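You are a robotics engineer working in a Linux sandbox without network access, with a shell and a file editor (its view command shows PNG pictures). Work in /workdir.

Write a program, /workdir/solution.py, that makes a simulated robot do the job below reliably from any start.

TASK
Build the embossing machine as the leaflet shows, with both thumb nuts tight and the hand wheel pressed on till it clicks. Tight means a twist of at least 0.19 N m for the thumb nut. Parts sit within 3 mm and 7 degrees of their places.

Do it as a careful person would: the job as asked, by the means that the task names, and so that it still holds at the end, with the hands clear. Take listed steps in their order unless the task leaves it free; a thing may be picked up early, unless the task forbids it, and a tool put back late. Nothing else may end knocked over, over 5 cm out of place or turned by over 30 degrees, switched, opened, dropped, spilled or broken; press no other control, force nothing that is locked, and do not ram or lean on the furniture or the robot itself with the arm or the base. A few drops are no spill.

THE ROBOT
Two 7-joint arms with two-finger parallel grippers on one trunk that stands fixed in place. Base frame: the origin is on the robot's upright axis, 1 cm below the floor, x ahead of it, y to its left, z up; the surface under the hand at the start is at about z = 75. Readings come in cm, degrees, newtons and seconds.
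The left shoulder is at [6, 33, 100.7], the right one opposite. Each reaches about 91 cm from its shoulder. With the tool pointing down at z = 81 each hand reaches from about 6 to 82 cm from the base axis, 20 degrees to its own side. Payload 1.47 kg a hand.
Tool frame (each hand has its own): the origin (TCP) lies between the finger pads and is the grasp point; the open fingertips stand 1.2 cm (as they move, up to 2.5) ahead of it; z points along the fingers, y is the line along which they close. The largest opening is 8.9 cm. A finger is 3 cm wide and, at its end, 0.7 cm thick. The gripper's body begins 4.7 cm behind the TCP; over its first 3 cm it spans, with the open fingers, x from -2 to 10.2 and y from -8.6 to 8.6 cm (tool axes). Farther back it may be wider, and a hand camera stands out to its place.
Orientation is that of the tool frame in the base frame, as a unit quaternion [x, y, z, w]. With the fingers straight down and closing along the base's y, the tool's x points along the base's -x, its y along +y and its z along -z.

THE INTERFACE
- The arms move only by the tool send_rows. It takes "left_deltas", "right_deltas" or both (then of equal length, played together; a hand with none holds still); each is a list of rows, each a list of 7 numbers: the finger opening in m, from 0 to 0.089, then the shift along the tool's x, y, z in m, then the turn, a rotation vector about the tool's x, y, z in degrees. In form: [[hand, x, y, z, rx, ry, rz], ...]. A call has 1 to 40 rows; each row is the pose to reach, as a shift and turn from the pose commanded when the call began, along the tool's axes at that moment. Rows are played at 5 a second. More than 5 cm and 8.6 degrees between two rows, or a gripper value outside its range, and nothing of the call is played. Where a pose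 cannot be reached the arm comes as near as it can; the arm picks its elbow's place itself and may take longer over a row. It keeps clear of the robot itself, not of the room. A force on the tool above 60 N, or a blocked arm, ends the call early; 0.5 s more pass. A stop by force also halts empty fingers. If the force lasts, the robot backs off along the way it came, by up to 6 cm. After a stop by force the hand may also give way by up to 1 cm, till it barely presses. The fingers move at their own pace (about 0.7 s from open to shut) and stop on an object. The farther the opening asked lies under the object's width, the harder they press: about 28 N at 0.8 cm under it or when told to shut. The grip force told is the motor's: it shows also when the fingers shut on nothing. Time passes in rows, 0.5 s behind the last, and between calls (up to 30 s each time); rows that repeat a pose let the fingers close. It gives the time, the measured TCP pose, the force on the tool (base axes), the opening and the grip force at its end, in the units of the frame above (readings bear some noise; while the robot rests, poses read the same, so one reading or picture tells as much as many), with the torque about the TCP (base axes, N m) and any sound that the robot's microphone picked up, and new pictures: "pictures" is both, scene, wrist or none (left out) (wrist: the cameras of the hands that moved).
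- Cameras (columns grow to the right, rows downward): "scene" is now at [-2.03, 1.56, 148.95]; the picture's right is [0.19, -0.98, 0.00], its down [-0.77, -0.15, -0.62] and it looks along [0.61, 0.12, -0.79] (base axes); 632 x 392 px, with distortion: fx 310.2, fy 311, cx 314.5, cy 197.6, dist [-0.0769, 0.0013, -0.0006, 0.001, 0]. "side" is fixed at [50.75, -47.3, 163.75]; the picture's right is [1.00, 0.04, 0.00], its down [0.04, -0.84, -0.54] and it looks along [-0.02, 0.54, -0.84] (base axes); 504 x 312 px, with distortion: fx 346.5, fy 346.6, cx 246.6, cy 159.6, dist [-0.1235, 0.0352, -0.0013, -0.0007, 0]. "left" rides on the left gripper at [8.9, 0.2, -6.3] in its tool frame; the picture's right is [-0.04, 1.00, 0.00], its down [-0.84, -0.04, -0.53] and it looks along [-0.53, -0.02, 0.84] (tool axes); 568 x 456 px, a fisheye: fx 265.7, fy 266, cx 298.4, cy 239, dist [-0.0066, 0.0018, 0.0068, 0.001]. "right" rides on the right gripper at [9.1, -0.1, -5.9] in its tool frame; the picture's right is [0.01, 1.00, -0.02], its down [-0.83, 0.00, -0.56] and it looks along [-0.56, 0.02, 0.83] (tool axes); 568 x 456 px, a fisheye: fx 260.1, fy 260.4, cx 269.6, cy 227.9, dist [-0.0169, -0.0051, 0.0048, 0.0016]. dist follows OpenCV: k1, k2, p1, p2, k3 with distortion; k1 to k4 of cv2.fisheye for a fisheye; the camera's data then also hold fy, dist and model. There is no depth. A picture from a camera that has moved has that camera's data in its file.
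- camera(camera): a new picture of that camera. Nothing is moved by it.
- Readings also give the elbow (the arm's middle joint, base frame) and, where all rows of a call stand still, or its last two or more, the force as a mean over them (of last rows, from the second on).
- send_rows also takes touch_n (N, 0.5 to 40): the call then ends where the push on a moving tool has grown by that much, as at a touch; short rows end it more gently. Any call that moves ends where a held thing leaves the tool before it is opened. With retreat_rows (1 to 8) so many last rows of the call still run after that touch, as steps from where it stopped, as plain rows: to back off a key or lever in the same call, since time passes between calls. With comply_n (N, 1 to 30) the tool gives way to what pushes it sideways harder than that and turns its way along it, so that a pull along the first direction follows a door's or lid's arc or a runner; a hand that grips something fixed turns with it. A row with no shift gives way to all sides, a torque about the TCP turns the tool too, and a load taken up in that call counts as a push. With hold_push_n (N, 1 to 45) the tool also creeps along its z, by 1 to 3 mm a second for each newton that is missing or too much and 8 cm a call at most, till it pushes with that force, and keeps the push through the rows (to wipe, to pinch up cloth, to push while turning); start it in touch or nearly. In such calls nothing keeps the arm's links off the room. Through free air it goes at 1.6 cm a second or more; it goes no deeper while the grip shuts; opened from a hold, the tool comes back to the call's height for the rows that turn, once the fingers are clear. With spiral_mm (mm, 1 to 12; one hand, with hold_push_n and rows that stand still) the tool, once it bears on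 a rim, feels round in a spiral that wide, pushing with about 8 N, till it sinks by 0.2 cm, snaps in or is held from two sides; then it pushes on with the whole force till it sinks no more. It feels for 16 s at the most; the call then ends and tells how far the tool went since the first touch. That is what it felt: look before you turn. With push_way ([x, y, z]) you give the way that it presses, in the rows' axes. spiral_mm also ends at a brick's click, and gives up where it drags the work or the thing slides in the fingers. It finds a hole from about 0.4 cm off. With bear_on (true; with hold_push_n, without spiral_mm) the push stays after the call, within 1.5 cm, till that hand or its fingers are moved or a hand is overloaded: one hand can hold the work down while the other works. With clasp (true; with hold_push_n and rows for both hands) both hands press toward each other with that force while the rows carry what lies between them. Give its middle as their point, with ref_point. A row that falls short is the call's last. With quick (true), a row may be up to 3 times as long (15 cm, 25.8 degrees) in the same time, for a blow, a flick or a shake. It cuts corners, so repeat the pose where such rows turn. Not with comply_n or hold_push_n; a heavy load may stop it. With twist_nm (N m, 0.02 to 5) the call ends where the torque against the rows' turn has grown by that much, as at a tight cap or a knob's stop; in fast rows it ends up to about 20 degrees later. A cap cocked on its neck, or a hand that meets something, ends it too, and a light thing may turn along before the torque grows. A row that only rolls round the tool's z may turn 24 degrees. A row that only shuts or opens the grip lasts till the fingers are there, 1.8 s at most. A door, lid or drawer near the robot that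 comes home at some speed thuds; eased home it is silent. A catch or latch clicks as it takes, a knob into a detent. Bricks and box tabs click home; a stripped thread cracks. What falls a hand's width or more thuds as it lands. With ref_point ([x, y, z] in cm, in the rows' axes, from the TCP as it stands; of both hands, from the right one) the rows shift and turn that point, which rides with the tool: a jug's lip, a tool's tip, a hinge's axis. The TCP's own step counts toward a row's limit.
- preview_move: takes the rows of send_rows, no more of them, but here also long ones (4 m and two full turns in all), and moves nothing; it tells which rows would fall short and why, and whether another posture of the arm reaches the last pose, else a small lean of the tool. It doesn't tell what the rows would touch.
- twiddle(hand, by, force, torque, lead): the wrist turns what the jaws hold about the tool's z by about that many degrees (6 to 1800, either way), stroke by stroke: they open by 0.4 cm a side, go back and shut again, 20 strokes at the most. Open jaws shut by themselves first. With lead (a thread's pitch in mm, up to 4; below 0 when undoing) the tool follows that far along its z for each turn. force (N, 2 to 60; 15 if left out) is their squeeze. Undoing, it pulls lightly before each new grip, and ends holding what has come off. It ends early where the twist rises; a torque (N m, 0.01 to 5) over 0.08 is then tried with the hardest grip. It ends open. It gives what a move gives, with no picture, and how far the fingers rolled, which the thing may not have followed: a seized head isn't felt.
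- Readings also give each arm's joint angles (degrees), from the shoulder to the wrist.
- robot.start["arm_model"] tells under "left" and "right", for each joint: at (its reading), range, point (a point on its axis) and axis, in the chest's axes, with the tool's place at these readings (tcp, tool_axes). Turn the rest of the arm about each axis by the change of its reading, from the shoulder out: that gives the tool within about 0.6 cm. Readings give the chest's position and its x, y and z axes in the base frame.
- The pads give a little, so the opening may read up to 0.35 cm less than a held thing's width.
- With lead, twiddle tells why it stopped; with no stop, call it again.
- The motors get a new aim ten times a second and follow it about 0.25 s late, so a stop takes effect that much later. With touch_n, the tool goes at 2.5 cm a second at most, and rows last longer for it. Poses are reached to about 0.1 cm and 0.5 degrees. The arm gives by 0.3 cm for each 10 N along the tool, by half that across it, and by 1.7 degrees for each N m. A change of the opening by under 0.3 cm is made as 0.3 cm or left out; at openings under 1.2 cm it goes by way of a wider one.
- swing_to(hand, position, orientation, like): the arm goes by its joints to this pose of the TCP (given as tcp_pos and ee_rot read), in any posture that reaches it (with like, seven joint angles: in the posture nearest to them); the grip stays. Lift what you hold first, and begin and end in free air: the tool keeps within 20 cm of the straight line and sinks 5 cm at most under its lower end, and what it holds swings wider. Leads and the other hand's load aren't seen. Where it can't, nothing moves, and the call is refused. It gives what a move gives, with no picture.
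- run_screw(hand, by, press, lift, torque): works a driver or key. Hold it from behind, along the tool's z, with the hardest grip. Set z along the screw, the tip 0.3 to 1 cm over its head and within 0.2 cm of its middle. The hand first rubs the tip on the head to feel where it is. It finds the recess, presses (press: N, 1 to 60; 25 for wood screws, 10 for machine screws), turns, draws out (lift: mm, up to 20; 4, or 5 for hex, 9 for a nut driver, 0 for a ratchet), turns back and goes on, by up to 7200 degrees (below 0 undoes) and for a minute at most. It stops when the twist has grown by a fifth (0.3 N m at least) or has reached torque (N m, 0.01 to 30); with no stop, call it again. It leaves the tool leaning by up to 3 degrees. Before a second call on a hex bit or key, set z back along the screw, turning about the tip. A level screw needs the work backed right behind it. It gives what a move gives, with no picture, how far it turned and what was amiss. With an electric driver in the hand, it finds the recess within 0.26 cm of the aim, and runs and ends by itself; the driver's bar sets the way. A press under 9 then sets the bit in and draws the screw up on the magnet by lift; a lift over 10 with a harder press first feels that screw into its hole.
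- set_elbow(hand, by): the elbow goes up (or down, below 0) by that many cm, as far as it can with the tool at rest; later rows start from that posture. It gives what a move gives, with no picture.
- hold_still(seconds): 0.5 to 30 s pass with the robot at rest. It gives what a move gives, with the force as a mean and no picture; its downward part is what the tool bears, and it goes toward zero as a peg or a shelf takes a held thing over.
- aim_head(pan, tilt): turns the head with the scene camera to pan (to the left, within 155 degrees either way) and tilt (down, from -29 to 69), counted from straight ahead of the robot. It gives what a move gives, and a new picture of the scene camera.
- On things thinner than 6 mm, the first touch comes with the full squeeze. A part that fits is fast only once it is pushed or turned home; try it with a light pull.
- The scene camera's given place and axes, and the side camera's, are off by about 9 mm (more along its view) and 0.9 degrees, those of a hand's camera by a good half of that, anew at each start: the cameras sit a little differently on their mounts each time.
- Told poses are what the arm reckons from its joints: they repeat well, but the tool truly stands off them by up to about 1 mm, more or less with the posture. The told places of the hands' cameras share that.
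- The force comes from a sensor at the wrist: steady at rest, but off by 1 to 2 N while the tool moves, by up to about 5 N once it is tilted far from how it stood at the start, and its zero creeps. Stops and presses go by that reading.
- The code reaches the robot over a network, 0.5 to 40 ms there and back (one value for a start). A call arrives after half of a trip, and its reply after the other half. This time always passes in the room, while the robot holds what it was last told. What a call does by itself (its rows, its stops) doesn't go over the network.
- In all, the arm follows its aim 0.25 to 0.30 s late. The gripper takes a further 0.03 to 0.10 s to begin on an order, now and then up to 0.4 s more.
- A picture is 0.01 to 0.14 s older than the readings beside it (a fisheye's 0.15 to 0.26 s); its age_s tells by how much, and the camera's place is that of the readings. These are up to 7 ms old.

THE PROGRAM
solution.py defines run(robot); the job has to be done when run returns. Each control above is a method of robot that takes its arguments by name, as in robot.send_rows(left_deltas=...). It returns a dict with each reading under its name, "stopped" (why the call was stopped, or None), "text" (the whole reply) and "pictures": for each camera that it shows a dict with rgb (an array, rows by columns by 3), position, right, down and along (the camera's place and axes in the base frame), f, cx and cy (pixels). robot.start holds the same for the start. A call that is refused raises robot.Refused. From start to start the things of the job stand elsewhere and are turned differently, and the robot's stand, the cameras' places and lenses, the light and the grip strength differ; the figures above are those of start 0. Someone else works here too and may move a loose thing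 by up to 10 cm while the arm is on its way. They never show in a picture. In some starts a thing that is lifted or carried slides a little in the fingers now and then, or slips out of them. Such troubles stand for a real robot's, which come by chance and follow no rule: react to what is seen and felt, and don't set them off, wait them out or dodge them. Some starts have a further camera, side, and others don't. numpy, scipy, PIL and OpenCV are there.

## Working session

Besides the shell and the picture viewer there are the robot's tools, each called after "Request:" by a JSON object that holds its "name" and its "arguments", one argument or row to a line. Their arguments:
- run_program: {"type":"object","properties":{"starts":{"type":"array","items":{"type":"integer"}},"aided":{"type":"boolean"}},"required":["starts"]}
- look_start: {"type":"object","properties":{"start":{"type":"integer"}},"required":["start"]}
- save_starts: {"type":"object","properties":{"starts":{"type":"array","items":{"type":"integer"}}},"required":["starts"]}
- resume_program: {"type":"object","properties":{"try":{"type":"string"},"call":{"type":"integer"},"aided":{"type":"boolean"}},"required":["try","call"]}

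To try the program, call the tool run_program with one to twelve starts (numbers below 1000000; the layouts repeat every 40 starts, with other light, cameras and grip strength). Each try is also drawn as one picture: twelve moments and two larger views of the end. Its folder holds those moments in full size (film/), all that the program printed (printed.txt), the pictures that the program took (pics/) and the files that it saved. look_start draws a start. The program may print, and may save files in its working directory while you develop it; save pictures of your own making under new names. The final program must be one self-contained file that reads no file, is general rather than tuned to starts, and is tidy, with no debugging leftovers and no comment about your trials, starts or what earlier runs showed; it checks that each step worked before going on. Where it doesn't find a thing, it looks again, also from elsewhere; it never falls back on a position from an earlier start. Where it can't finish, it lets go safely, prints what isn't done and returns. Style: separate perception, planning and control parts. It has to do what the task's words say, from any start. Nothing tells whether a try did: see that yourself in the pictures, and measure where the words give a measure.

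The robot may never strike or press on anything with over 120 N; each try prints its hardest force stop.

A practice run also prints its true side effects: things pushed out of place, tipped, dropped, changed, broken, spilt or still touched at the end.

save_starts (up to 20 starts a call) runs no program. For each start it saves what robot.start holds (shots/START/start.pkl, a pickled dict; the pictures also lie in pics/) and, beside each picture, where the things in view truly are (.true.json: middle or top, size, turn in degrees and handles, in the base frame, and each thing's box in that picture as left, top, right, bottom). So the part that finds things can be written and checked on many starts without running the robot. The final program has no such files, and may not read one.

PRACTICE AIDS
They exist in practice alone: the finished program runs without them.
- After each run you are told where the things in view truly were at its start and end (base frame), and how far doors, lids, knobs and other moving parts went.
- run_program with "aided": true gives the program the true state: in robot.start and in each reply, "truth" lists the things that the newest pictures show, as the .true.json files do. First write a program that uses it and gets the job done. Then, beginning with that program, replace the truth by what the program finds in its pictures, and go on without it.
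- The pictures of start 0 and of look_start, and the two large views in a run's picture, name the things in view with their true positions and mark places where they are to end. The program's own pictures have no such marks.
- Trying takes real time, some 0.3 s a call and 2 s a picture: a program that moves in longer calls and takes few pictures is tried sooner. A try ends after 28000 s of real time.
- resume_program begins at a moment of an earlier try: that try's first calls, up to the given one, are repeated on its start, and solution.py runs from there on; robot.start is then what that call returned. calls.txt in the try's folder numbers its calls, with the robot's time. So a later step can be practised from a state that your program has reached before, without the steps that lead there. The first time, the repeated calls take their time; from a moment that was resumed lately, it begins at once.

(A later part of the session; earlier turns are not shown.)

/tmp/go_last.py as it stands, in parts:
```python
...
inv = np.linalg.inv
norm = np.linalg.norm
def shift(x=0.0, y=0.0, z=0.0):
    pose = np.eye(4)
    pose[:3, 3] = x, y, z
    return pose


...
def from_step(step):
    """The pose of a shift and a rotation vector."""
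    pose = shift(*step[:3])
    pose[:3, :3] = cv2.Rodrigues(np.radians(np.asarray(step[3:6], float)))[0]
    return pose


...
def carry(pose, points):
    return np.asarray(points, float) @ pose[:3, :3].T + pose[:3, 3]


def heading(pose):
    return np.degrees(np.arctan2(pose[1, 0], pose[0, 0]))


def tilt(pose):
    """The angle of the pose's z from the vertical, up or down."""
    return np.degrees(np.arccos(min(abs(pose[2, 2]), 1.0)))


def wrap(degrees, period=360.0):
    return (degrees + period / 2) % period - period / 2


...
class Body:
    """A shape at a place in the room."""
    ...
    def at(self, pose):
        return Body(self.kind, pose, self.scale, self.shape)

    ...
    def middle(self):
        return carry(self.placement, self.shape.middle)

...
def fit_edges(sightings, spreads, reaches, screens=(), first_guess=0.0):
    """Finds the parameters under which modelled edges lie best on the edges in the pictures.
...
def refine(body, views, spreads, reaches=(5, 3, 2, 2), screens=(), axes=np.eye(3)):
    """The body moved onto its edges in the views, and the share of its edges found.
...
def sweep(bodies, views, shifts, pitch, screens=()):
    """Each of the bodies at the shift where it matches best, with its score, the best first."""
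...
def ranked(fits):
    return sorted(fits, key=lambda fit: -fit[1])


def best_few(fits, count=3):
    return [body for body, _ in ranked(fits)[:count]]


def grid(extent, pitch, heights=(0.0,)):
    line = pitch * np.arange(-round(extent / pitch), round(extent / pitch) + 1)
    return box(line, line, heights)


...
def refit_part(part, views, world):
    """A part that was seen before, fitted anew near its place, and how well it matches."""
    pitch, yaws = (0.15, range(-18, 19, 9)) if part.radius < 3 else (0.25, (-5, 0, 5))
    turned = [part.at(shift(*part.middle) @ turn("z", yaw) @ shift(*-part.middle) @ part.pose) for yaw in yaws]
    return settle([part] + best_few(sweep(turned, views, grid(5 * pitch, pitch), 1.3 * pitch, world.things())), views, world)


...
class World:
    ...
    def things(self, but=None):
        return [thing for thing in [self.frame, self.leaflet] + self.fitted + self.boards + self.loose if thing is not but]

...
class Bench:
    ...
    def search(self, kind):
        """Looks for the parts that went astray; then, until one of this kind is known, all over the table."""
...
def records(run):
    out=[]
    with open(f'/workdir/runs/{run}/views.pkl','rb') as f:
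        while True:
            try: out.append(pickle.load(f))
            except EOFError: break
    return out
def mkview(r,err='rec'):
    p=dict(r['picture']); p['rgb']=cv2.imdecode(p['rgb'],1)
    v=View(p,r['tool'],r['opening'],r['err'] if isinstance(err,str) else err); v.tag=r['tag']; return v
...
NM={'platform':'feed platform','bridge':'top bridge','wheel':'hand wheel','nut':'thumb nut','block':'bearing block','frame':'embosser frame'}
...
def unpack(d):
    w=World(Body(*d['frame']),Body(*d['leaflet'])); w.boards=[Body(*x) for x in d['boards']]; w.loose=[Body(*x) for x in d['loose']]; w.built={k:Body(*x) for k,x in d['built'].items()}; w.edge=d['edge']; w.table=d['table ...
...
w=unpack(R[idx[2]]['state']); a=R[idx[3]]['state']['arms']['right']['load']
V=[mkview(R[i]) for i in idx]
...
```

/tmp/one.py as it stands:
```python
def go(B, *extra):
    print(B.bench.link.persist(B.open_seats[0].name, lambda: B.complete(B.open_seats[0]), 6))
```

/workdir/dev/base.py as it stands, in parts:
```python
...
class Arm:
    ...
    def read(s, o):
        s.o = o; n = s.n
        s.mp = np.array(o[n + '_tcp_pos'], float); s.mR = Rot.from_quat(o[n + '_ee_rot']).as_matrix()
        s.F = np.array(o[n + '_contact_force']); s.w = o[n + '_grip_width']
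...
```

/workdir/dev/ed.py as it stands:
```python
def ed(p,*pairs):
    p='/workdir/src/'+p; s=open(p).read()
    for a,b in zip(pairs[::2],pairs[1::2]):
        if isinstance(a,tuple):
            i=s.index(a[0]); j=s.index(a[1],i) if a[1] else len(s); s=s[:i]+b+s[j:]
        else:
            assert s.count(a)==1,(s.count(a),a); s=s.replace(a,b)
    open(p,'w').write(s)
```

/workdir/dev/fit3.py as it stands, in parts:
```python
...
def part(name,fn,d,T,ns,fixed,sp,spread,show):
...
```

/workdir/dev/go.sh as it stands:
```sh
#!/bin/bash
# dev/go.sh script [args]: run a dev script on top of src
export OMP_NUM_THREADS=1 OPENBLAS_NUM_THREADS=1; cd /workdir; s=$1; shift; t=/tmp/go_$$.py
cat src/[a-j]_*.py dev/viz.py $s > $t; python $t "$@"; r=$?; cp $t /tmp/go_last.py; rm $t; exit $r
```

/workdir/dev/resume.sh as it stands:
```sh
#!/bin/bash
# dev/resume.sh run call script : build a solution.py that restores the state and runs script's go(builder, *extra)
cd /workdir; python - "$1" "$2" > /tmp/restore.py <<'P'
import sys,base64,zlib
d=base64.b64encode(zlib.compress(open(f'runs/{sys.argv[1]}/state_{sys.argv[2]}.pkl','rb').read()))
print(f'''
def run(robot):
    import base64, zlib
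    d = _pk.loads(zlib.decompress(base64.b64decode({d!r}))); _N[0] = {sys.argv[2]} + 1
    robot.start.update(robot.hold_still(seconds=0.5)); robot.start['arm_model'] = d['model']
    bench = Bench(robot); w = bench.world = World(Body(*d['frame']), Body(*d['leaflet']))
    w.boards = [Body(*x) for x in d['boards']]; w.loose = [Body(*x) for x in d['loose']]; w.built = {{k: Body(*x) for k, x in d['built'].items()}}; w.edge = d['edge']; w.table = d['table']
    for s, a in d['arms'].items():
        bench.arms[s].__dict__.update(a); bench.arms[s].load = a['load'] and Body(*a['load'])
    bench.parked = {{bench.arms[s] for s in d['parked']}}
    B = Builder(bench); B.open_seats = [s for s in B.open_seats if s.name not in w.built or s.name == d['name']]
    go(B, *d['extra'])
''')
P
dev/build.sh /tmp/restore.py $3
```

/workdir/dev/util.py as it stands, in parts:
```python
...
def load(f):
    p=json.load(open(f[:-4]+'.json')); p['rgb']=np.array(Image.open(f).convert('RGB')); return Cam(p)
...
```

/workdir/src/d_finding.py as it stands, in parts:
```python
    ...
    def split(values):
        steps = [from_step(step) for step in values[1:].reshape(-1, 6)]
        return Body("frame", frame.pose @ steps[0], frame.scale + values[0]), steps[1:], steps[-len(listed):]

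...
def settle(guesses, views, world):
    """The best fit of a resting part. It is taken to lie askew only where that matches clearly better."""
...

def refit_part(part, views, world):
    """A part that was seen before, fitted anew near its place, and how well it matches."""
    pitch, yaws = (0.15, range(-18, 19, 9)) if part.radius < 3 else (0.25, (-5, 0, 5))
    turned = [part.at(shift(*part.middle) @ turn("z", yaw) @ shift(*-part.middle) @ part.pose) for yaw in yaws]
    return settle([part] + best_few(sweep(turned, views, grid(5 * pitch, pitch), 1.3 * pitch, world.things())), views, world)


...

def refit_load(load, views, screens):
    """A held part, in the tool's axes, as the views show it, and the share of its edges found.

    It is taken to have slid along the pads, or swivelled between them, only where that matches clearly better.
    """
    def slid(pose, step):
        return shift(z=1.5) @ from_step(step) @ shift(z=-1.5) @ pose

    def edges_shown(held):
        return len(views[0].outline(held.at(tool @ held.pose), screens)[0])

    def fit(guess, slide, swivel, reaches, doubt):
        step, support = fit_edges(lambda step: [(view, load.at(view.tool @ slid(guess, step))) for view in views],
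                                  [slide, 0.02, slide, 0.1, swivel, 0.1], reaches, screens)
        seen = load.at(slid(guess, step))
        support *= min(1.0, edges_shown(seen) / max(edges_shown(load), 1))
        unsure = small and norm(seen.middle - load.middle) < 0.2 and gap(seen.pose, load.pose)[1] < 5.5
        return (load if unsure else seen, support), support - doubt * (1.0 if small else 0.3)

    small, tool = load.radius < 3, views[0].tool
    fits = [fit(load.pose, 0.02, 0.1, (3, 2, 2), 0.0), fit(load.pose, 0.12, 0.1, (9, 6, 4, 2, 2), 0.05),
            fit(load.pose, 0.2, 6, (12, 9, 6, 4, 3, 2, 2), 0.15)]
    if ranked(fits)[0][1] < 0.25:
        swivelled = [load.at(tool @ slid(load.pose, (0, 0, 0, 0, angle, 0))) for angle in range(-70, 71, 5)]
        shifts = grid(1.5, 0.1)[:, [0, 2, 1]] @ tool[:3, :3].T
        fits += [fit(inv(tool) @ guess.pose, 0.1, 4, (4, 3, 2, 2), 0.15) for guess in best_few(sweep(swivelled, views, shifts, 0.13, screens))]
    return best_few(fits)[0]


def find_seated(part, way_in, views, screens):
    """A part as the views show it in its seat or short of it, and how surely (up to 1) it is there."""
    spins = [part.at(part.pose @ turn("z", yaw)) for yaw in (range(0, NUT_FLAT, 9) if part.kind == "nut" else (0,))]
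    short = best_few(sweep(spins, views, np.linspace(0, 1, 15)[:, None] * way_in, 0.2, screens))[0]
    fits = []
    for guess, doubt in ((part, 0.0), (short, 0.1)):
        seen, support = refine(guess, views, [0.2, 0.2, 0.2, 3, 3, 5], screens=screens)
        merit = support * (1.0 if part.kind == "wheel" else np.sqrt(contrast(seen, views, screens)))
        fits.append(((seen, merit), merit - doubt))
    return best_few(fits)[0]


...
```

View /workdir/dev/m.png

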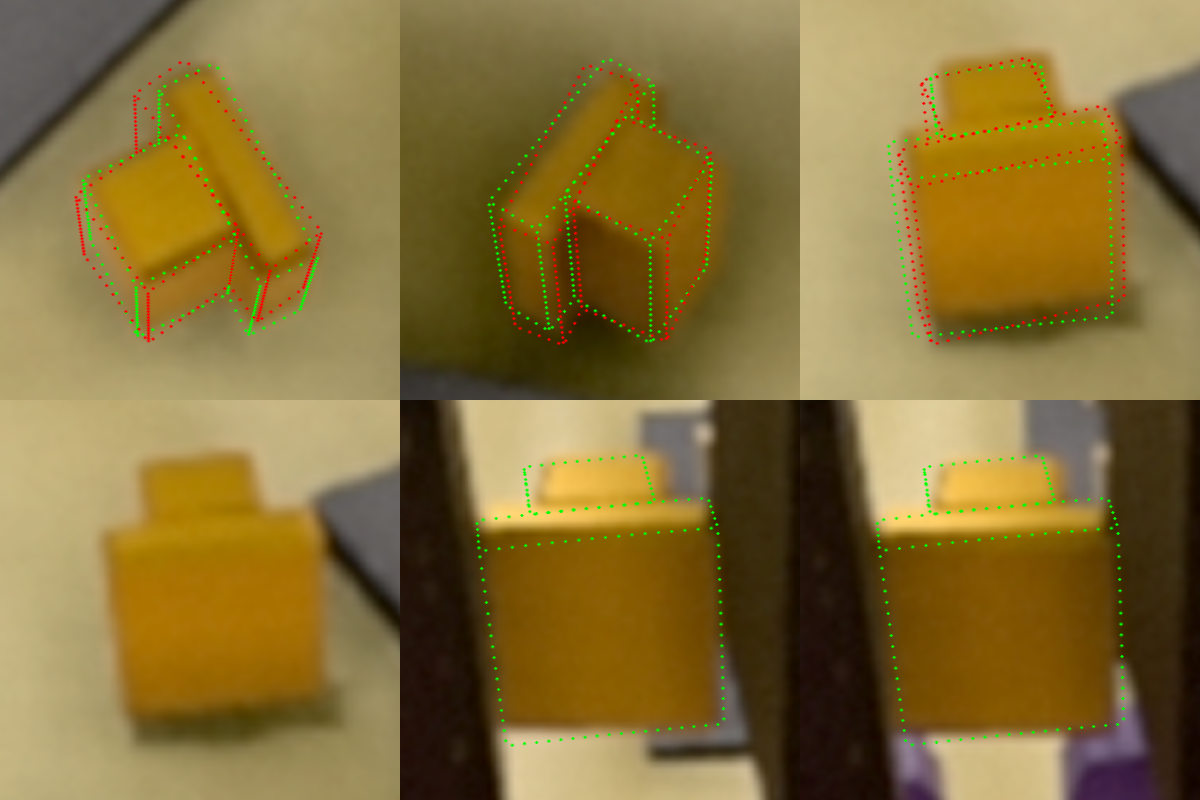

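```bash
cd /workdir && cat > dev/mkset.py <<'E'
# collects recorded pick sightings and load views with truth -> /tmp/sets/run.pkl
import re,os
os.makedirs('/tmp/sets',exist_ok=True)
for d in sorted(glob.glob('runs/'+sys.argv[1]+'_*')):
    run=d[5:]; R=None; since=[]; prev=None; picks=[]; loads=[]
    if not os.path.exists(d+'/views.pkl'): continue
    R=records(run)
    for l in open(d+'/log.txt'):
        m=re.search(r' camera .* view (\d+)',l)
        if m: since.append(int(m.group(1)))
        if l.startswith('>> sight'):
            kind=re.match(r'>> sight ([a-z ]+) ',l).group(1)
            if len(since)==1 and prev and prev[0]==kind: picks.append((kind,prev[1][-2:]+since))
            prev=(kind,since); since=[]
        if l.startswith('>> load'): loads.append(since[-1])
    need={i for _,I in picks for i in I}|set(loads)
    pickle.dump(dict(picks=picks,loads=loads,R={i:R[i] for i in need}),open(f'/tmp/sets/{run}.pkl','wb'))
E
dev/go.sh dev/mkset.py '02[4-7]'; cat > dev/e1.py <<'E'
def joint(body,views,screens,spreads,own,reaches=(3,2,2)):
    pivot=shift(*body.middle); local=inv(pivot)@body.pose
    def moved(v,k): return body.at(shift(*v[6+3*k:9+3*k])@pivot@from_step(v[:6])@local)
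    v,s=fit_edges(lambda v:[(w,moved(v,k)) for k,w in enumerate(views)],spreads+[own]*3*len(views),reaches,screens)
    return moved(v,len(views)-1),s
rows=[]
for f in sorted(glob.glob('/tmp/sets/*.pkl')):
    D=pickle.load(open(f,'rb'))
    for kind,I in D['picks']:
        if kind!='block': continue
        r=D['R'][I[-1]]; w=unpack(r['state']); V=[mkview(D['R'][i]) for i in I]
        p=min((p for p in w.loose if p.kind==kind),key=lambda p:norm(p.middle-carry(V[-1].tool,(0,0,5)))); w.loose.remove(p)
        T=[t for t in r['truth'] or [] if t['name']==NM[kind] and norm(p.middle-t['centre'])<.5 and t['tilt'] in(0,180)]
        if not T or tilt(p.pose)>5: continue
        t=T[0]; err=lambda b:np.r_[norm((np.array(t['centre'])-b.middle)[:2]),t['centre'][2]-b.middle[2],wrap(t['yaw']-heading(b.pose),90)]
        a,m=refit_part(p,V,w); S=w.things()
        b=refine(a,V,[2,2,.1,0,0,10],(3,2,2),S)[0]
        c=joint(a,V,S,[2,2,.1,0,0,10],.03)[0]
        d=joint(a,V,S,[2,2,.1,0,0,10],.06,(4,3,2,2))[0]
        rows.append(np.r_[err(p),err(a),err(b),err(c),err(d)])
        if abs(rows[-1][2::3][1:]).max()>4: print(f[10:-4],I,rows[-1][2::3].round(1),rows[-1][1::3].round(2))
rows=np.array(rows); print(len(rows)); print('rms',np.sqrt((rows**2).mean(0)).reshape(-1,3).T); print('max',abs(rows).max(0).reshape(-1,3).T)
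E
time dev/go.sh dev/e1.py
```

```text
024_start1 [28, 29, 30] [-1.  -5.1 -5.1 -1.7 -0.8] [0.11 0.16 0.14 0.17 0.15]
024_start11 [41, 42, 43] [5.4 4.7 4.4 4.6 4.6] [-0.07 -0.02  0.01  0.01  0.01]
026_start22 [28, 29, 30] [-4.9 -4.4 -2.7 -3.7  0.1] [0.13 0.13 0.08 0.1  0.12]
027_start28 [22, 23, 24] [ 1.2 -9.  -7.6 -0.9 -0.1] [0.1  0.1  0.02 0.05 0.05]
176
rms [[0.092 0.083 0.08  0.083 0.088]
 [0.115 0.101 0.119 0.113 0.105]
 [1.515 1.642 1.448 1.099 0.969]]
max [[0.297 0.271 0.268 0.267 0.26 ]
 [0.339 0.401 0.39  0.379 0.37 ]
 [6.276 8.99  7.583 4.553 4.559]]
real	1m29.105s
user	1m27.575s
sys	0m1.487s
```

```bash
cd /workdir && PYTHONPATH=dev python - <<'E'
from ed import ed
ed('d_finding.py',
'''    return settle([part] + best_few(sweep(turned, views, grid(5 * pitch, pitch), 1.3 * pitch, world.things())), views, world)
''','''    seen, merit = settle([part] + best_few(sweep(turned, views, grid(5 * pitch, pitch), 1.3 * pitch, world.things())), views, world)
    return (reconcile(seen, views, world.things()) if part.radius < 3 else seen), merit
''',
'''def refit_part(''','''def reconcile(part, views, screens):
    """A small part where the last view shows it, turned as all show it, although they disagree a little on its place."""
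    def sightings(values):
        pose = shift(*part.middle) @ from_step(values) @ shift(*-part.middle) @ part.pose
        return [(view, part.at(shift(*offset) @ pose)) for view, offset in zip(views, values[6:].reshape(-1, 3))]

    return sightings(fit_edges(sightings, [2, 2, 0.1, 0, 0, 10] + [0.06] * 3 * len(views), (4, 3, 2, 2), screens)[0])[-1][1]


def refit_part(''')
E
cat > dev/e2.py <<'E'
# load fits against truth
import inspect
src=open('/workdir/src/d_finding.py').read(); src=src[src.index('def refit_load'):src.index('def find_seated')]
def variant(*pairs):
    s=src
    for a,b in zip(pairs[::2],pairs[1::2]):
        assert a in s,a; s=s.replace(a,b)
    g=dict(globals()); exec(s,g); return g['refit_load']
exec(open('/tmp/variants.py').read())
rows={}
for f in sorted(glob.glob('/tmp/sets/*.pkl')):
    D=pickle.load(open(f,'rb'))
    for i in D['loads']:
        r=D['R'][i]; l=Body(*r['state']['arms'][r['tag']]['load'])
        if l.kind not in sys.argv[1].split(','): continue
        w=unpack(r['state']); v=mkview(r); v.riders.append(l.at(v.tool@l.pose))
        T=[t for t in r['truth'] or [] if t['name']==NM.get(l.kind,l.kind) and norm(v.riders[-1].middle-t['centre'])<2.5]
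        if not T: continue
        t=T[0]; out=[]
        for F in [lambda l,*a:(l,0)]+VARIANTS:
            b,s=F(l,[v],w.things()); b=b.at(v.tool@b.pose); e=(np.array(t['centre'])-b.middle)
            out.append(np.r_[norm(e[:2]),e[2],wrap(t['yaw']-heading(b.pose),45) if l.kind!='wheel' and tilt(b.pose)<20 else 0,s])
        out=np.array(out); rows.setdefault(l.kind,[]).append(out)
        if (abs(out[1:,:3])>(.3,.3,4)).any(): print(f[10:-4],i,l.kind,t['tilt'],*[' '.join(f'{x:.2f}' for x in o)+' |' for o in out])
for k,o in rows.items():
    o=np.array(o); print(k,len(o),'rms',np.sqrt((o**2).mean(0)).round(3).tolist())
E
cat > /tmp/variants.py <<'E'
VARIANTS=[refit_load,variant('if ranked(fits)[0][1] < 0.25:','if ranked(fits)[0][1] < (0.25 if small else 0.6):',
  "def fit(guess, slide, swivel, reaches, doubt):","def fit(guess, slide, swivel, reaches, doubt, spin=0.1):","[slide, 0.02, slide, 0.1, swivel, 0.1]","[slide, 0.02 if spin<1 else 0.2, slide, 0.1, swivel, spin]",
  "    if ranked(fits)[0][1] <","    if load.kind=='block': fits.append(fit(load.pose,0.12,0.1,(6,4,3,2,2),0.1,6))\n    if ranked(fits)[0][1] <")]
E
(dev/go.sh dev/e2.py block > /tmp/o1 &  dev/go.sh dev/e2.py "platform,bridge,wheel,long roller,short roller" > /tmp/o2; wait); cat /tmp/o1 /tmp/o2
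```

```text
024_start1 53 block 4 0.09 0.31 -2.53 0.00 | 0.09 0.31 -2.53 0.50 | 0.09 0.31 -2.53 0.50 |
024_start11 45 block 0 0.03 -0.08 4.46 0.00 | 0.03 -0.08 4.46 0.62 | 0.03 -0.08 4.46 0.62 |
025_start14 44 block 65 0.38 0.79 0.00 0.00 | 0.38 0.79 0.00 0.53 | 0.38 0.79 0.00 0.53 |
026_start3 56 block 1 0.04 0.01 4.03 0.00 | 0.04 0.01 4.03 0.42 | 0.04 0.01 4.03 0.42 |
026_start3 57 block 0 0.05 0.00 4.02 0.00 | 0.05 0.00 4.02 0.56 | 0.05 0.00 4.02 0.56 |
027_start22 43 block 2 0.17 0.70 -0.80 0.00 | 0.15 0.32 -0.81 0.71 | 0.15 0.32 -0.81 0.71 |
027_start24 57 block 3 0.03 0.32 -1.84 0.00 | 0.03 0.32 -1.84 0.66 | 0.03 0.32 -1.84 0.66 |
027_start28 25 block 1 0.12 0.12 -9.06 0.00 | 0.12 0.12 -9.06 0.49 | 0.12 0.12 -9.06 0.63 |
027_start28 26 block 0 0.11 0.12 -9.05 0.00 | 0.11 0.12 -9.05 0.42 | 0.10 0.14 -2.91 0.58 |
027_start28 27 block 1 0.07 0.09 -6.20 0.00 | 0.07 0.09 -6.20 0.46 | 0.07 0.09 -6.20 0.60 |
027_start28 28 block 1 0.09 0.06 -5.93 0.00 | 0.09 0.06 -5.93 0.53 | 0.09 0.06 -5.93 0.53 |
block 304 rms [[0.094, 0.126, 1.565, 0.0], [0.095, 0.12, 1.564, 0.622], [0.094, 0.12, 1.484, 0.627]]
024_start1 20 long roller 91 0.05 0.06 4.95 0.00 | 0.05 0.05 4.94 0.54 | 0.05 0.05 4.94 0.54 |
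024_start1 37 short roller 91 0.05 0.15 4.88 0.00 | 0.06 0.14 4.86 0.51 | 0.06 0.14 4.86 0.51 |
024_start1 38 short roller 91 0.08 0.14 4.86 0.00 | 0.05 0.12 4.83 0.57 | 0.05 0.12 4.83 0.57 |
024_start10 19 long roller 89 0.09 0.49 11.43 0.00 | 0.07 0.08 11.47 0.48 | 0.07 0.08 11.47 0.48 |
024_start10 20 long roller 89 0.02 0.12 7.47 0.00 | 0.03 0.11 7.49 0.53 | 0.03 0.11 7.49 0.53 |
024_start10 21 long roller 89 0.05 0.09 7.49 0.00 | 0.08 0.07 7.45 0.52 | 0.08 0.07 7.45 0.52 |
024_start10 38 short roller 91 0.13 0.19 -8.99 0.00 | 0.03 0.06 -8.96 0.48 | 0.03 0.06 -8.96 0.48 |
024_start14 20 long roller 91 0.10 0.01 7.34 0.00 | 0.09 0.01 7.32 0.51 | 0.09 0.01 7.32 0.51 |
024_start14 37 short roller 90 0.04 0.09 5.51 0.00 | 0.04 0.09 5.54 0.47 | 0.04 0.09 5.54 0.47 |
024_start14 38 short roller 91 0.04 0.10 13.54 0.00 | 0.05 0.10 13.56 0.49 | 0.05 0.10 13.56 0.49 |
024_start26 116 platform 88 0.56 -0.61 -0.04 0.00 | 0.63 -0.43 -0.04 0.43 | 0.63 -0.43 -0.04 0.43 |
024_start26 117 platform 91 0.59 -0.48 0.42 0.00 | 0.57 -0.43 0.41 0.51 | 0.57 -0.43 0.41 0.51 |
024_start26 118 platform 92 0.57 -0.46 0.43 0.00 | 0.60 -0.52 0.42 0.46 | 0.60 -0.52 0.42 0.46 |
024_start38 20 long roller 91 0.10 -0.03 7.86 0.00 | 0.11 -0.03 7.86 0.62 | 0.11 -0.03 7.86 0.62 |
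024_start39 41 short roller 92 0.05 0.18 18.96 0.00 | 0.09 -0.04 18.98 0.45 | 0.09 -0.04 18.98 0.45 |
024_start39 42 short roller 90 0.12 -0.04 -4.01 0.00 | 0.12 -0.04 -4.01 0.47 | 0.12 -0.04 -4.01 0.47 |
025_start1 19 long roller 89 0.15 -0.11 -5.00 0.00 | 0.06 0.03 -5.00 0.52 | 0.06 0.03 -5.00 0.52 |
025_start1 20 long roller 89 0.06 0.02 -5.49 0.00 | 0.06 0.02 -5.48 0.50 | 0.06 0.02 -5.48 0.50 |
025_start14 19 long roller 91 0.08 -0.01 7.68 0.00 | 0.01 0.09 7.66 0.49 | 0.01 0.09 7.66 0.49 |
025_start14 37 short roller 90 0.09 0.12 -11.49 0.00 | 0.05 0.09 -11.53 0.49 | 0.05 0.09 -11.53 0.49 |
025_start14 38 short roller 90 0.03 0.06 -8.69 0.00 | 0.04 0.04 -8.71 0.55 | 0.04 0.04 -8.71 0.55 |
025_start15 28 long roller 89 0.08 -0.07 4.52 0.00 | 0.09 -0.07 4.54 0.59 | 0.09 -0.07 4.54 0.59 |
025_start15 50 short roller 89 0.05 -0.03 4.59 0.00 | 0.07 -0.05 4.60 0.69 | 0.07 -0.05 4.60 0.69 |
025_start26 31 long roller 90 0.14 0.04 5.12 0.00 | 0.04 -0.01 4.77 0.63 | 0.04 -0.03 4.72 0.63 |
026_start12 19 long roller 89 0.08 0.16 -6.92 0.00 | 0.13 0.04 -6.90 0.50 | 0.13 0.04 -6.90 0.50 |
026_start12 20 long roller 89 0.06 -0.03 -7.42 0.00 | 0.10 -0.03 -7.41 0.48 | 0.10 -0.03 -7.41 0.48 |
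026_start12 37 short roller 89 0.03 0.07 5.92 0.00 | 0.05 -0.01 5.92 0.49 | 0.05 -0.01 5.92 0.49 |
026_start12 38 short roller 89 0.04 -0.04 5.40 0.00 | 0.04 0.04 5.37 0.50 | 0.04 0.04 5.37 0.50 |
026_start12 100 platform 3 0.15 0.21 0.64 0.00 | 0.05 0.15 0.62 0.44 | 1.01 0.31 0.59 0.50 |
026_start13 20 long roller 91 0.19 0.21 -9.59 0.00 | 0.19 0.20 -9.59 0.50 | 0.19 0.12 -9.62 0.60 |
026_start13 21 long roller 91 0.13 0.18 -6.59 0.00 | 0.16 0.09 -6.58 0.61 | 0.17 0.01 -6.57 0.68 |
026_start13 47 short roller 91 0.16 0.09 -9.09 0.00 | 0.16 0.09 -9.08 0.58 | 0.16 0.09 -9.08 0.58 |
026_start14 38 short roller 90 0.08 0.02 13.42 0.00 | 0.07 0.02 13.42 0.56 | 0.07 0.02 13.42 0.56 |
026_start21 20 long roller 91 0.04 0.07 -12.70 0.00 | 0.04 0.07 -12.69 0.59 | 0.04 0.07 -12.69 0.59 |
026_start21 21 long roller 91 0.11 0.13 -12.69 0.00 | 0.12 0.13 -12.66 0.53 | 0.12 0.13 -12.66 0.53 |
026_start21 39 short roller 91 0.08 0.05 -5.59 0.00 | 0.07 0.04 -5.60 0.54 | 0.07 0.04 -5.60 0.54 |
026_start21 40 short roller 91 0.05 0.02 -5.60 0.00 | 0.05 0.09 -5.60 0.58 | 0.06 0.08 -5.60 0.59 |
026_start22 19 long roller 89 0.06 0.23 -8.70 0.00 | 0.08 0.08 -8.63 0.47 | 0.34 0.16 -8.65 0.51 |
026_start22 20 long roller 89 0.02 0.08 -6.11 0.00 | 0.02 0.06 -6.07 0.52 | 0.02 0.06 -6.07 0.52 |
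026_start3 28 long roller 89 0.01 -0.05 -4.31 0.00 | 0.02 -0.05 -4.27 0.56 | 0.02 -0.05 -4.27 0.56 |
026_start3 51 short roller 91 0.11 0.07 -5.49 0.00 | 0.11 0.07 -5.52 0.55 | 0.11 0.07 -5.52 0.55 |
026_start4 18 long roller 91 0.10 0.11 -7.36 0.00 | 0.11 0.12 -7.42 0.62 | 0.11 0.12 -7.42 0.62 |
026_start4 43 short roller 91 0.12 0.18 -11.18 0.00 | 0.12 0.19 -11.20 0.59 | 0.12 0.19 -11.20 0.59 |
026_start4 44 short roller 91 0.14 0.12 -11.20 0.00 | 0.11 0.11 -11.21 0.62 | 0.11 0.11 -11.21 0.62 |
026_start7 19 long roller 90 0.05 -0.02 5.25 0.00 | 0.05 -0.14 5.26 0.60 | 0.05 -0.14 5.26 0.60 |
026_start7 37 short roller 90 0.14 0.03 4.31 0.00 | 0.10 -0.02 4.31 0.53 | 0.10 -0.02 4.31 0.53 |
026_start7 38 short roller 90 0.04 -0.07 4.74 0.00 | 0.04 -0.07 4.74 0.55 | 0.04 -0.07 4.74 0.55 |
027_start0 38 short roller 92 0.13 0.12 -8.97 0.00 | 0.12 0.11 -9.02 0.54 | 0.12 0.11 -9.02 0.54 |
027_start2 17 long roller 90 0.05 -0.02 4.33 0.00 | 0.04 0.02 4.34 0.47 | 0.04 0.02 4.34 0.47 |
027_start2 35 short roller 91 0.08 0.07 -10.67 0.00 | 0.03 -0.01 -10.66 0.47 | 0.03 -0.01 -10.66 0.47 |
027_start2 36 short roller 91 0.06 0.07 -16.66 0.00 | 0.02 -0.02 -16.72 0.50 | 0.02 -0.02 -16.72 0.50 |
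027_start22 37 short roller 89 0.04 0.21 -7.34 0.00 | 0.03 0.06 -7.34 0.50 | 0.03 0.06 -7.34 0.50 |
027_start24 21 long roller 90 0.03 0.29 4.61 0.00 | 0.03 0.09 4.63 0.44 | 0.03 0.09 4.63 0.44 |
027_start24 22 long roller 91 0.01 0.02 4.63 0.00 | 0.09 -0.09 4.63 0.50 | 0.09 -0.09 4.63 0.50 |
027_start24 107 platform 0 0.05 -0.34 -0.34 0.00 | 0.09 -0.47 -0.34 0.43 | 0.08 0.06 -0.35 0.75 |
027_start24 108 platform 1 0.07 -0.44 -0.37 0.00 | 0.08 -0.46 -0.38 0.47 | 0.07 0.08 -0.38 0.76 |
027_start24 109 platform 4 0.06 -0.67 0.14 0.00 | 0.07 -0.66 0.13 0.28 | 0.06 0.00 0.13 0.65 |
027_start24 110 platform 4 0.07 -0.66 0.25 0.00 | 0.06 -0.67 0.25 0.40 | 0.07 -0.02 0.24 0.67 |
027_start24 111 platform 4 0.01 -0.63 -0.09 0.00 | 0.01 -0.63 -0.10 0.32 | 0.02 0.04 -0.11 0.65 |
027_start25 19 long roller 91 0.18 0.18 -14.63 0.00 | 0.12 0.02 -14.61 0.49 | 0.12 0.02 -14.61 0.49 |
027_start25 20 long roller 90 0.09 -0.01 5.40 0.00 | 0.05 -0.01 5.38 0.54 | 0.05 -0.01 5.38 0.54 |
027_start25 37 short roller 92 0.06 0.15 -5.70 0.00 | 0.10 0.14 -5.68 0.56 | 0.11 0.12 -5.68 0.56 |
027_start27 19 long roller 91 0.09 0.04 -6.30 0.00 | 0.09 -0.01 -6.30 0.49 | 0.09 -0.01 -6.30 0.49 |
027_start27 41 short roller 89 0.15 0.13 4.34 0.00 | 0.10 -0.02 4.36 0.46 | 0.10 -0.02 4.36 0.46 |
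027_start27 42 short roller 89 0.06 0.01 3.79 0.00 | 0.04 -0.02 3.81 0.49 | 0.38 0.11 3.78 0.55 |
027_start29 19 long roller 90 0.05 0.13 6.65 0.00 | 0.04 0.12 6.67 0.51 | 0.04 0.12 6.67 0.51 |
027_start29 20 long roller 90 0.06 0.09 7.99 0.00 | 0.06 0.04 7.99 0.51 | 0.06 0.04 7.99 0.51 |
027_start29 38 short roller 91 0.22 -0.03 6.86 0.00 | 0.22 -0.03 6.81 0.59 | 0.22 -0.03 6.81 0.59 |
027_start30 19 long roller 90 0.07 0.04 -4.03 0.00 | 0.08 0.05 -4.01 0.50 | 0.08 0.05 -4.01 0.50 |
027_start30 20 long roller 90 0.15 -0.00 -5.01 0.00 | 0.14 0.00 -5.04 0.48 | 0.14 0.00 -5.04 0.48 |
027_start30 38 short roller 91 0.04 0.09 -10.18 0.00 | 0.10 0.12 -10.19 0.46 | 0.09 0.08 -10.20 0.50 |
027_start30 39 short roller 91 0.10 0.10 -10.19 0.00 | 0.10 0.10 -10.21 0.51 | 0.10 0.10 -10.21 0.51 |
027_start7 37 short roller 91 0.09 0.11 4.90 0.00 | 0.05 -0.02 4.92 0.57 | 0.05 -0.02 4.92 0.57 |
027_start7 38 short roller 91 0.01 0.02 4.92 0.00 | 0.05 0.02 4.92 0.54 | 0.05 0.02 4.92 0.54 |
long roller 66 rms [[0.092, 0.127, 5.398, 0.0], [0.087, 0.074, 5.389, 0.532], [0.094, 0.073, 5.39, 0.541]]
short roller 64 rms [[0.103, 0.124, 6.469, 0.0], [0.1, 0.095, 6.475, 0.526], [0.109, 0.091, 6.475, 0.531]]
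bridge 58 rms [[0.092, 0.143, 0.291, 0.0], [0.07, 0.092, 0.284, 0.71], [0.068, 0.091, 0.284, 0.713]]
platform 143 rms [[0.199, 0.293, 0.39, 0.0], [0.115, 0.147, 0.384, 0.689], [0.143, 0.098, 0.384, 0.703]]
wheel 66 rms [[0.099, 0.087, 0.0, 0.0], [0.088, 0.068, 0.0, 0.72], [0.088, 0.068, 0.0, 0.72]]
```

```bash
cd /workdir && PYTHONPATH=dev python - <<'E'
from ed import ed
ed('d_finding.py',
'support - doubt * (1.0 if small else 0.3)','support - doubt',
'''    fits = [fit(load.pose, 0.02, 0.1, (3, 2, 2), 0.0), fit(load.pose, 0.12, 0.1, (9, 6, 4, 2, 2), 0.05),
            fit(load.pose, 0.2, 6, (12, 9, 6, 4, 3, 2, 2), 0.15)]
    if ranked(fits)[0][1] < 0.25:
''','''    fits = [fit(load.pose, 0.02, 0.1, (3, 2, 2), 0.0), fit(load.pose, 0.12, 0.1, (9, 6, 4, 2, 2), 0.05 if small else 0.015),
            fit(load.pose, 0.2, 6, (12, 9, 6, 4, 3, 2, 2), 0.15 if small else 0.045)]
    if ranked(fits)[0][1] < (0.25 if small else 0.6):
''')
E
cat > /tmp/variants.py <<'E'
VARIANTS=[refit_load]
E
sed -i "s/if l.kind!='wheel' and/if l.kind[-1] not in 'lr' and/" dev/e2.py; dev/go.sh dev/e2.py "platform,bridge,long roller,short roller,nut" | tail -22; dev/resume.sh 027_start22 222 /tmp/one.py
```

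```text
027_start27 74 nut 2 0.08 -0.08 9.02 0.00 | 0.08 -0.08 9.02 0.37 |
027_start27 83 nut 1 0.08 -0.08 21.04 0.00 | 0.08 -0.08 21.04 0.48 |
027_start27 84 nut 1 0.03 -0.11 21.45 0.00 | 0.03 -0.11 21.45 0.51 |
027_start28 88 nut 0 0.07 0.05 9.65 0.00 | 0.07 0.05 9.65 0.46 |
027_start28 89 nut 0 0.02 0.12 9.65 0.00 | 0.02 0.12 9.65 0.49 |
027_start28 98 nut 0 0.04 0.07 -13.08 0.00 | 0.04 0.07 -13.08 0.42 |
027_start28 99 nut 0 0.05 0.05 -12.60 0.00 | 0.05 0.05 -12.60 0.45 |
027_start29 67 nut 2 0.04 0.01 20.81 0.00 | 0.04 0.01 20.81 0.44 |
027_start29 68 nut 2 0.03 0.03 21.49 0.00 | 0.03 0.03 21.49 0.47 |
027_start29 77 nut 0 0.06 -0.10 11.33 0.00 | 0.06 -0.10 11.33 0.46 |
027_start29 78 nut 1 0.05 -0.01 11.82 0.00 | 0.05 -0.01 11.82 0.48 |
027_start30 66 nut 0 0.02 0.01 -13.49 0.00 | 0.02 0.01 -13.49 0.49 |
027_start30 67 nut 0 0.06 0.01 -13.91 0.00 | 0.06 0.01 -13.91 0.47 |
027_start7 91 nut 0 0.09 -0.05 16.91 0.00 | 0.09 -0.05 16.91 0.44 |
027_start7 92 nut 0 0.03 -0.03 16.91 0.00 | 0.03 -0.03 16.91 0.46 |
027_start7 106 nut 4 0.08 -0.18 -20.41 0.00 | 0.08 -0.18 -20.41 0.46 |
027_start7 107 nut 3 0.06 -0.14 -20.93 0.00 | 0.06 -0.14 -20.93 0.44 |
long roller 66 rms [[0.092, 0.127, 0.0, 0.0], [0.087, 0.074, 0.0, 0.532]]
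short roller 64 rms [[0.103, 0.124, 0.0, 0.0], [0.1, 0.095, 0.0, 0.526]]
bridge 58 rms [[0.092, 0.143, 0.291, 0.0], [0.068, 0.091, 0.284, 0.713]]
nut 119 rms [[0.099, 0.097, 14.571, 0.0], [0.095, 0.094, 14.571, 0.484]]
platform 143 rms [[0.199, 0.293, 0.39, 0.0], [0.115, 0.096, 0.384, 0.701]]
```

Request:
{"name": "resume_program", "arguments": {
  "try": "027_start22",
  "call": 222,
  "aided": true
}}

```text
start 22: the program ran to its end; ended at 792 s after 136 calls; force stops 0; side effects: none; picture: runs/031_start22/film.png
truly, at the start (base frame, cm): long roller middle [57.7, 30.0, 75.9], turned -7.0 degrees; short roller middle [63.8, 30.0, 75.9], turned -7.0 degrees; top bridge middle [72.0, 26.4, 75.8], turned 78.0 degrees; bearing block middle [53.4, -25.0, 74.3], turned 179.0 degrees; bearing block middle [58.2, -15.6, 74.8], turned -22.0 degrees; bearing block middle [58.7, -25.3, 74.8], turned -116.0 degrees; bearing block middle [66.8, -32.3, 74.8], turned 53.0 degrees; feed platform middle [72.2, -18.6, 75.8], turned -123.0 degrees; feed platform middle [72.1, -30.3, 75.8], turned 115.0 degrees; thumb nut middle [64.9, -28.4, 74.6], turned -107.0 degrees; thumb nut middle [56.2, -32.1, 74.6], turned 134.0 degrees; hand wheel middle [63.8, -19.2, 77.0], turned 82.0 degrees; embosser frame middle [69.3, 9.5, 78.8], turned -108.0 degrees; fittings board middle [66.6, -24.7, 75.8], turned -96.0 degrees; roller board middle [64.8, 29.6, 74.4], turned -97.0 degrees
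truly, at the end (base frame, cm): long roller middle [59.3, 3.0, 77.6], turned -18.0 degrees; short roller middle [59.5, 3.6, 80.4], turned -18.0 degrees; top bridge middle [59.5, 3.4, 83.9], turned -108.0 degrees; feed platform middle [72.2, -18.6, 75.8], turned -123.0 degrees; feed platform middle [72.1, -30.3, 75.8], turned 115.0 degrees; thumb nut middle [59.5, 8.7, 84.0], turned 126.0 degrees; thumb nut middle [56.2, -32.1, 74.6], turned 134.0 degrees; hand wheel middle [63.8, -19.2, 77.0], turned 83.0 degrees; embosser frame middle [59.5, 3.5, 78.8], turned -108.0 degrees; roller board middle [64.6, 29.6, 74.4], turned -97.0 degrees; embosser leaflet middle [96.7, 8.4, 86.6], turned -102.0 degrees; fittings board middle [66.6, -24.7, 75.8], turned -96.0 degrees
The nut is tightened to 0.31 N m.
True
```

```bash
cd /workdir && cat dev/build.sh && dev/build.sh && wc -l solution.py src/*.py dev/log.py && python dev/lint.py solution.py | grep -v "unused local"; grep '>> twist' runs/031_start22/log.txt | head -30
```

```text
#!/bin/bash
cd /workdir; cat src/[a-j]_*.py dev/log.py "$@" > solution.py; python -m pyflakes solution.py 2>/dev/null; python -c "import solution"
  2370 solution.py
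   202 src/a_geometry.py
   150 src/b_shapes.py
   267 src/c_vision.py
   323 src/d_finding.py
   189 src/e_reach.py
   323 src/f_plans.py
   150 src/g_arm.py
   188 src/h_bench.py
   526 src/i_job.py
    52 dev/log.py
  4740 total
unused: []
attrs? {'SWIVELS', 'SOLVED'}
>> twist 9.0 0.01 [0.16 0.17 0.15 0.2  0.23 0.2  0.22 0.29 0.33 0.23 0.27 0.17 0.19 0.18] 98 0.22 2.49
>> twist 12.0 0.01 [0.14 0.13 0.11 0.06 0.03 0.02 0.01] 71 0.32 2.44
```

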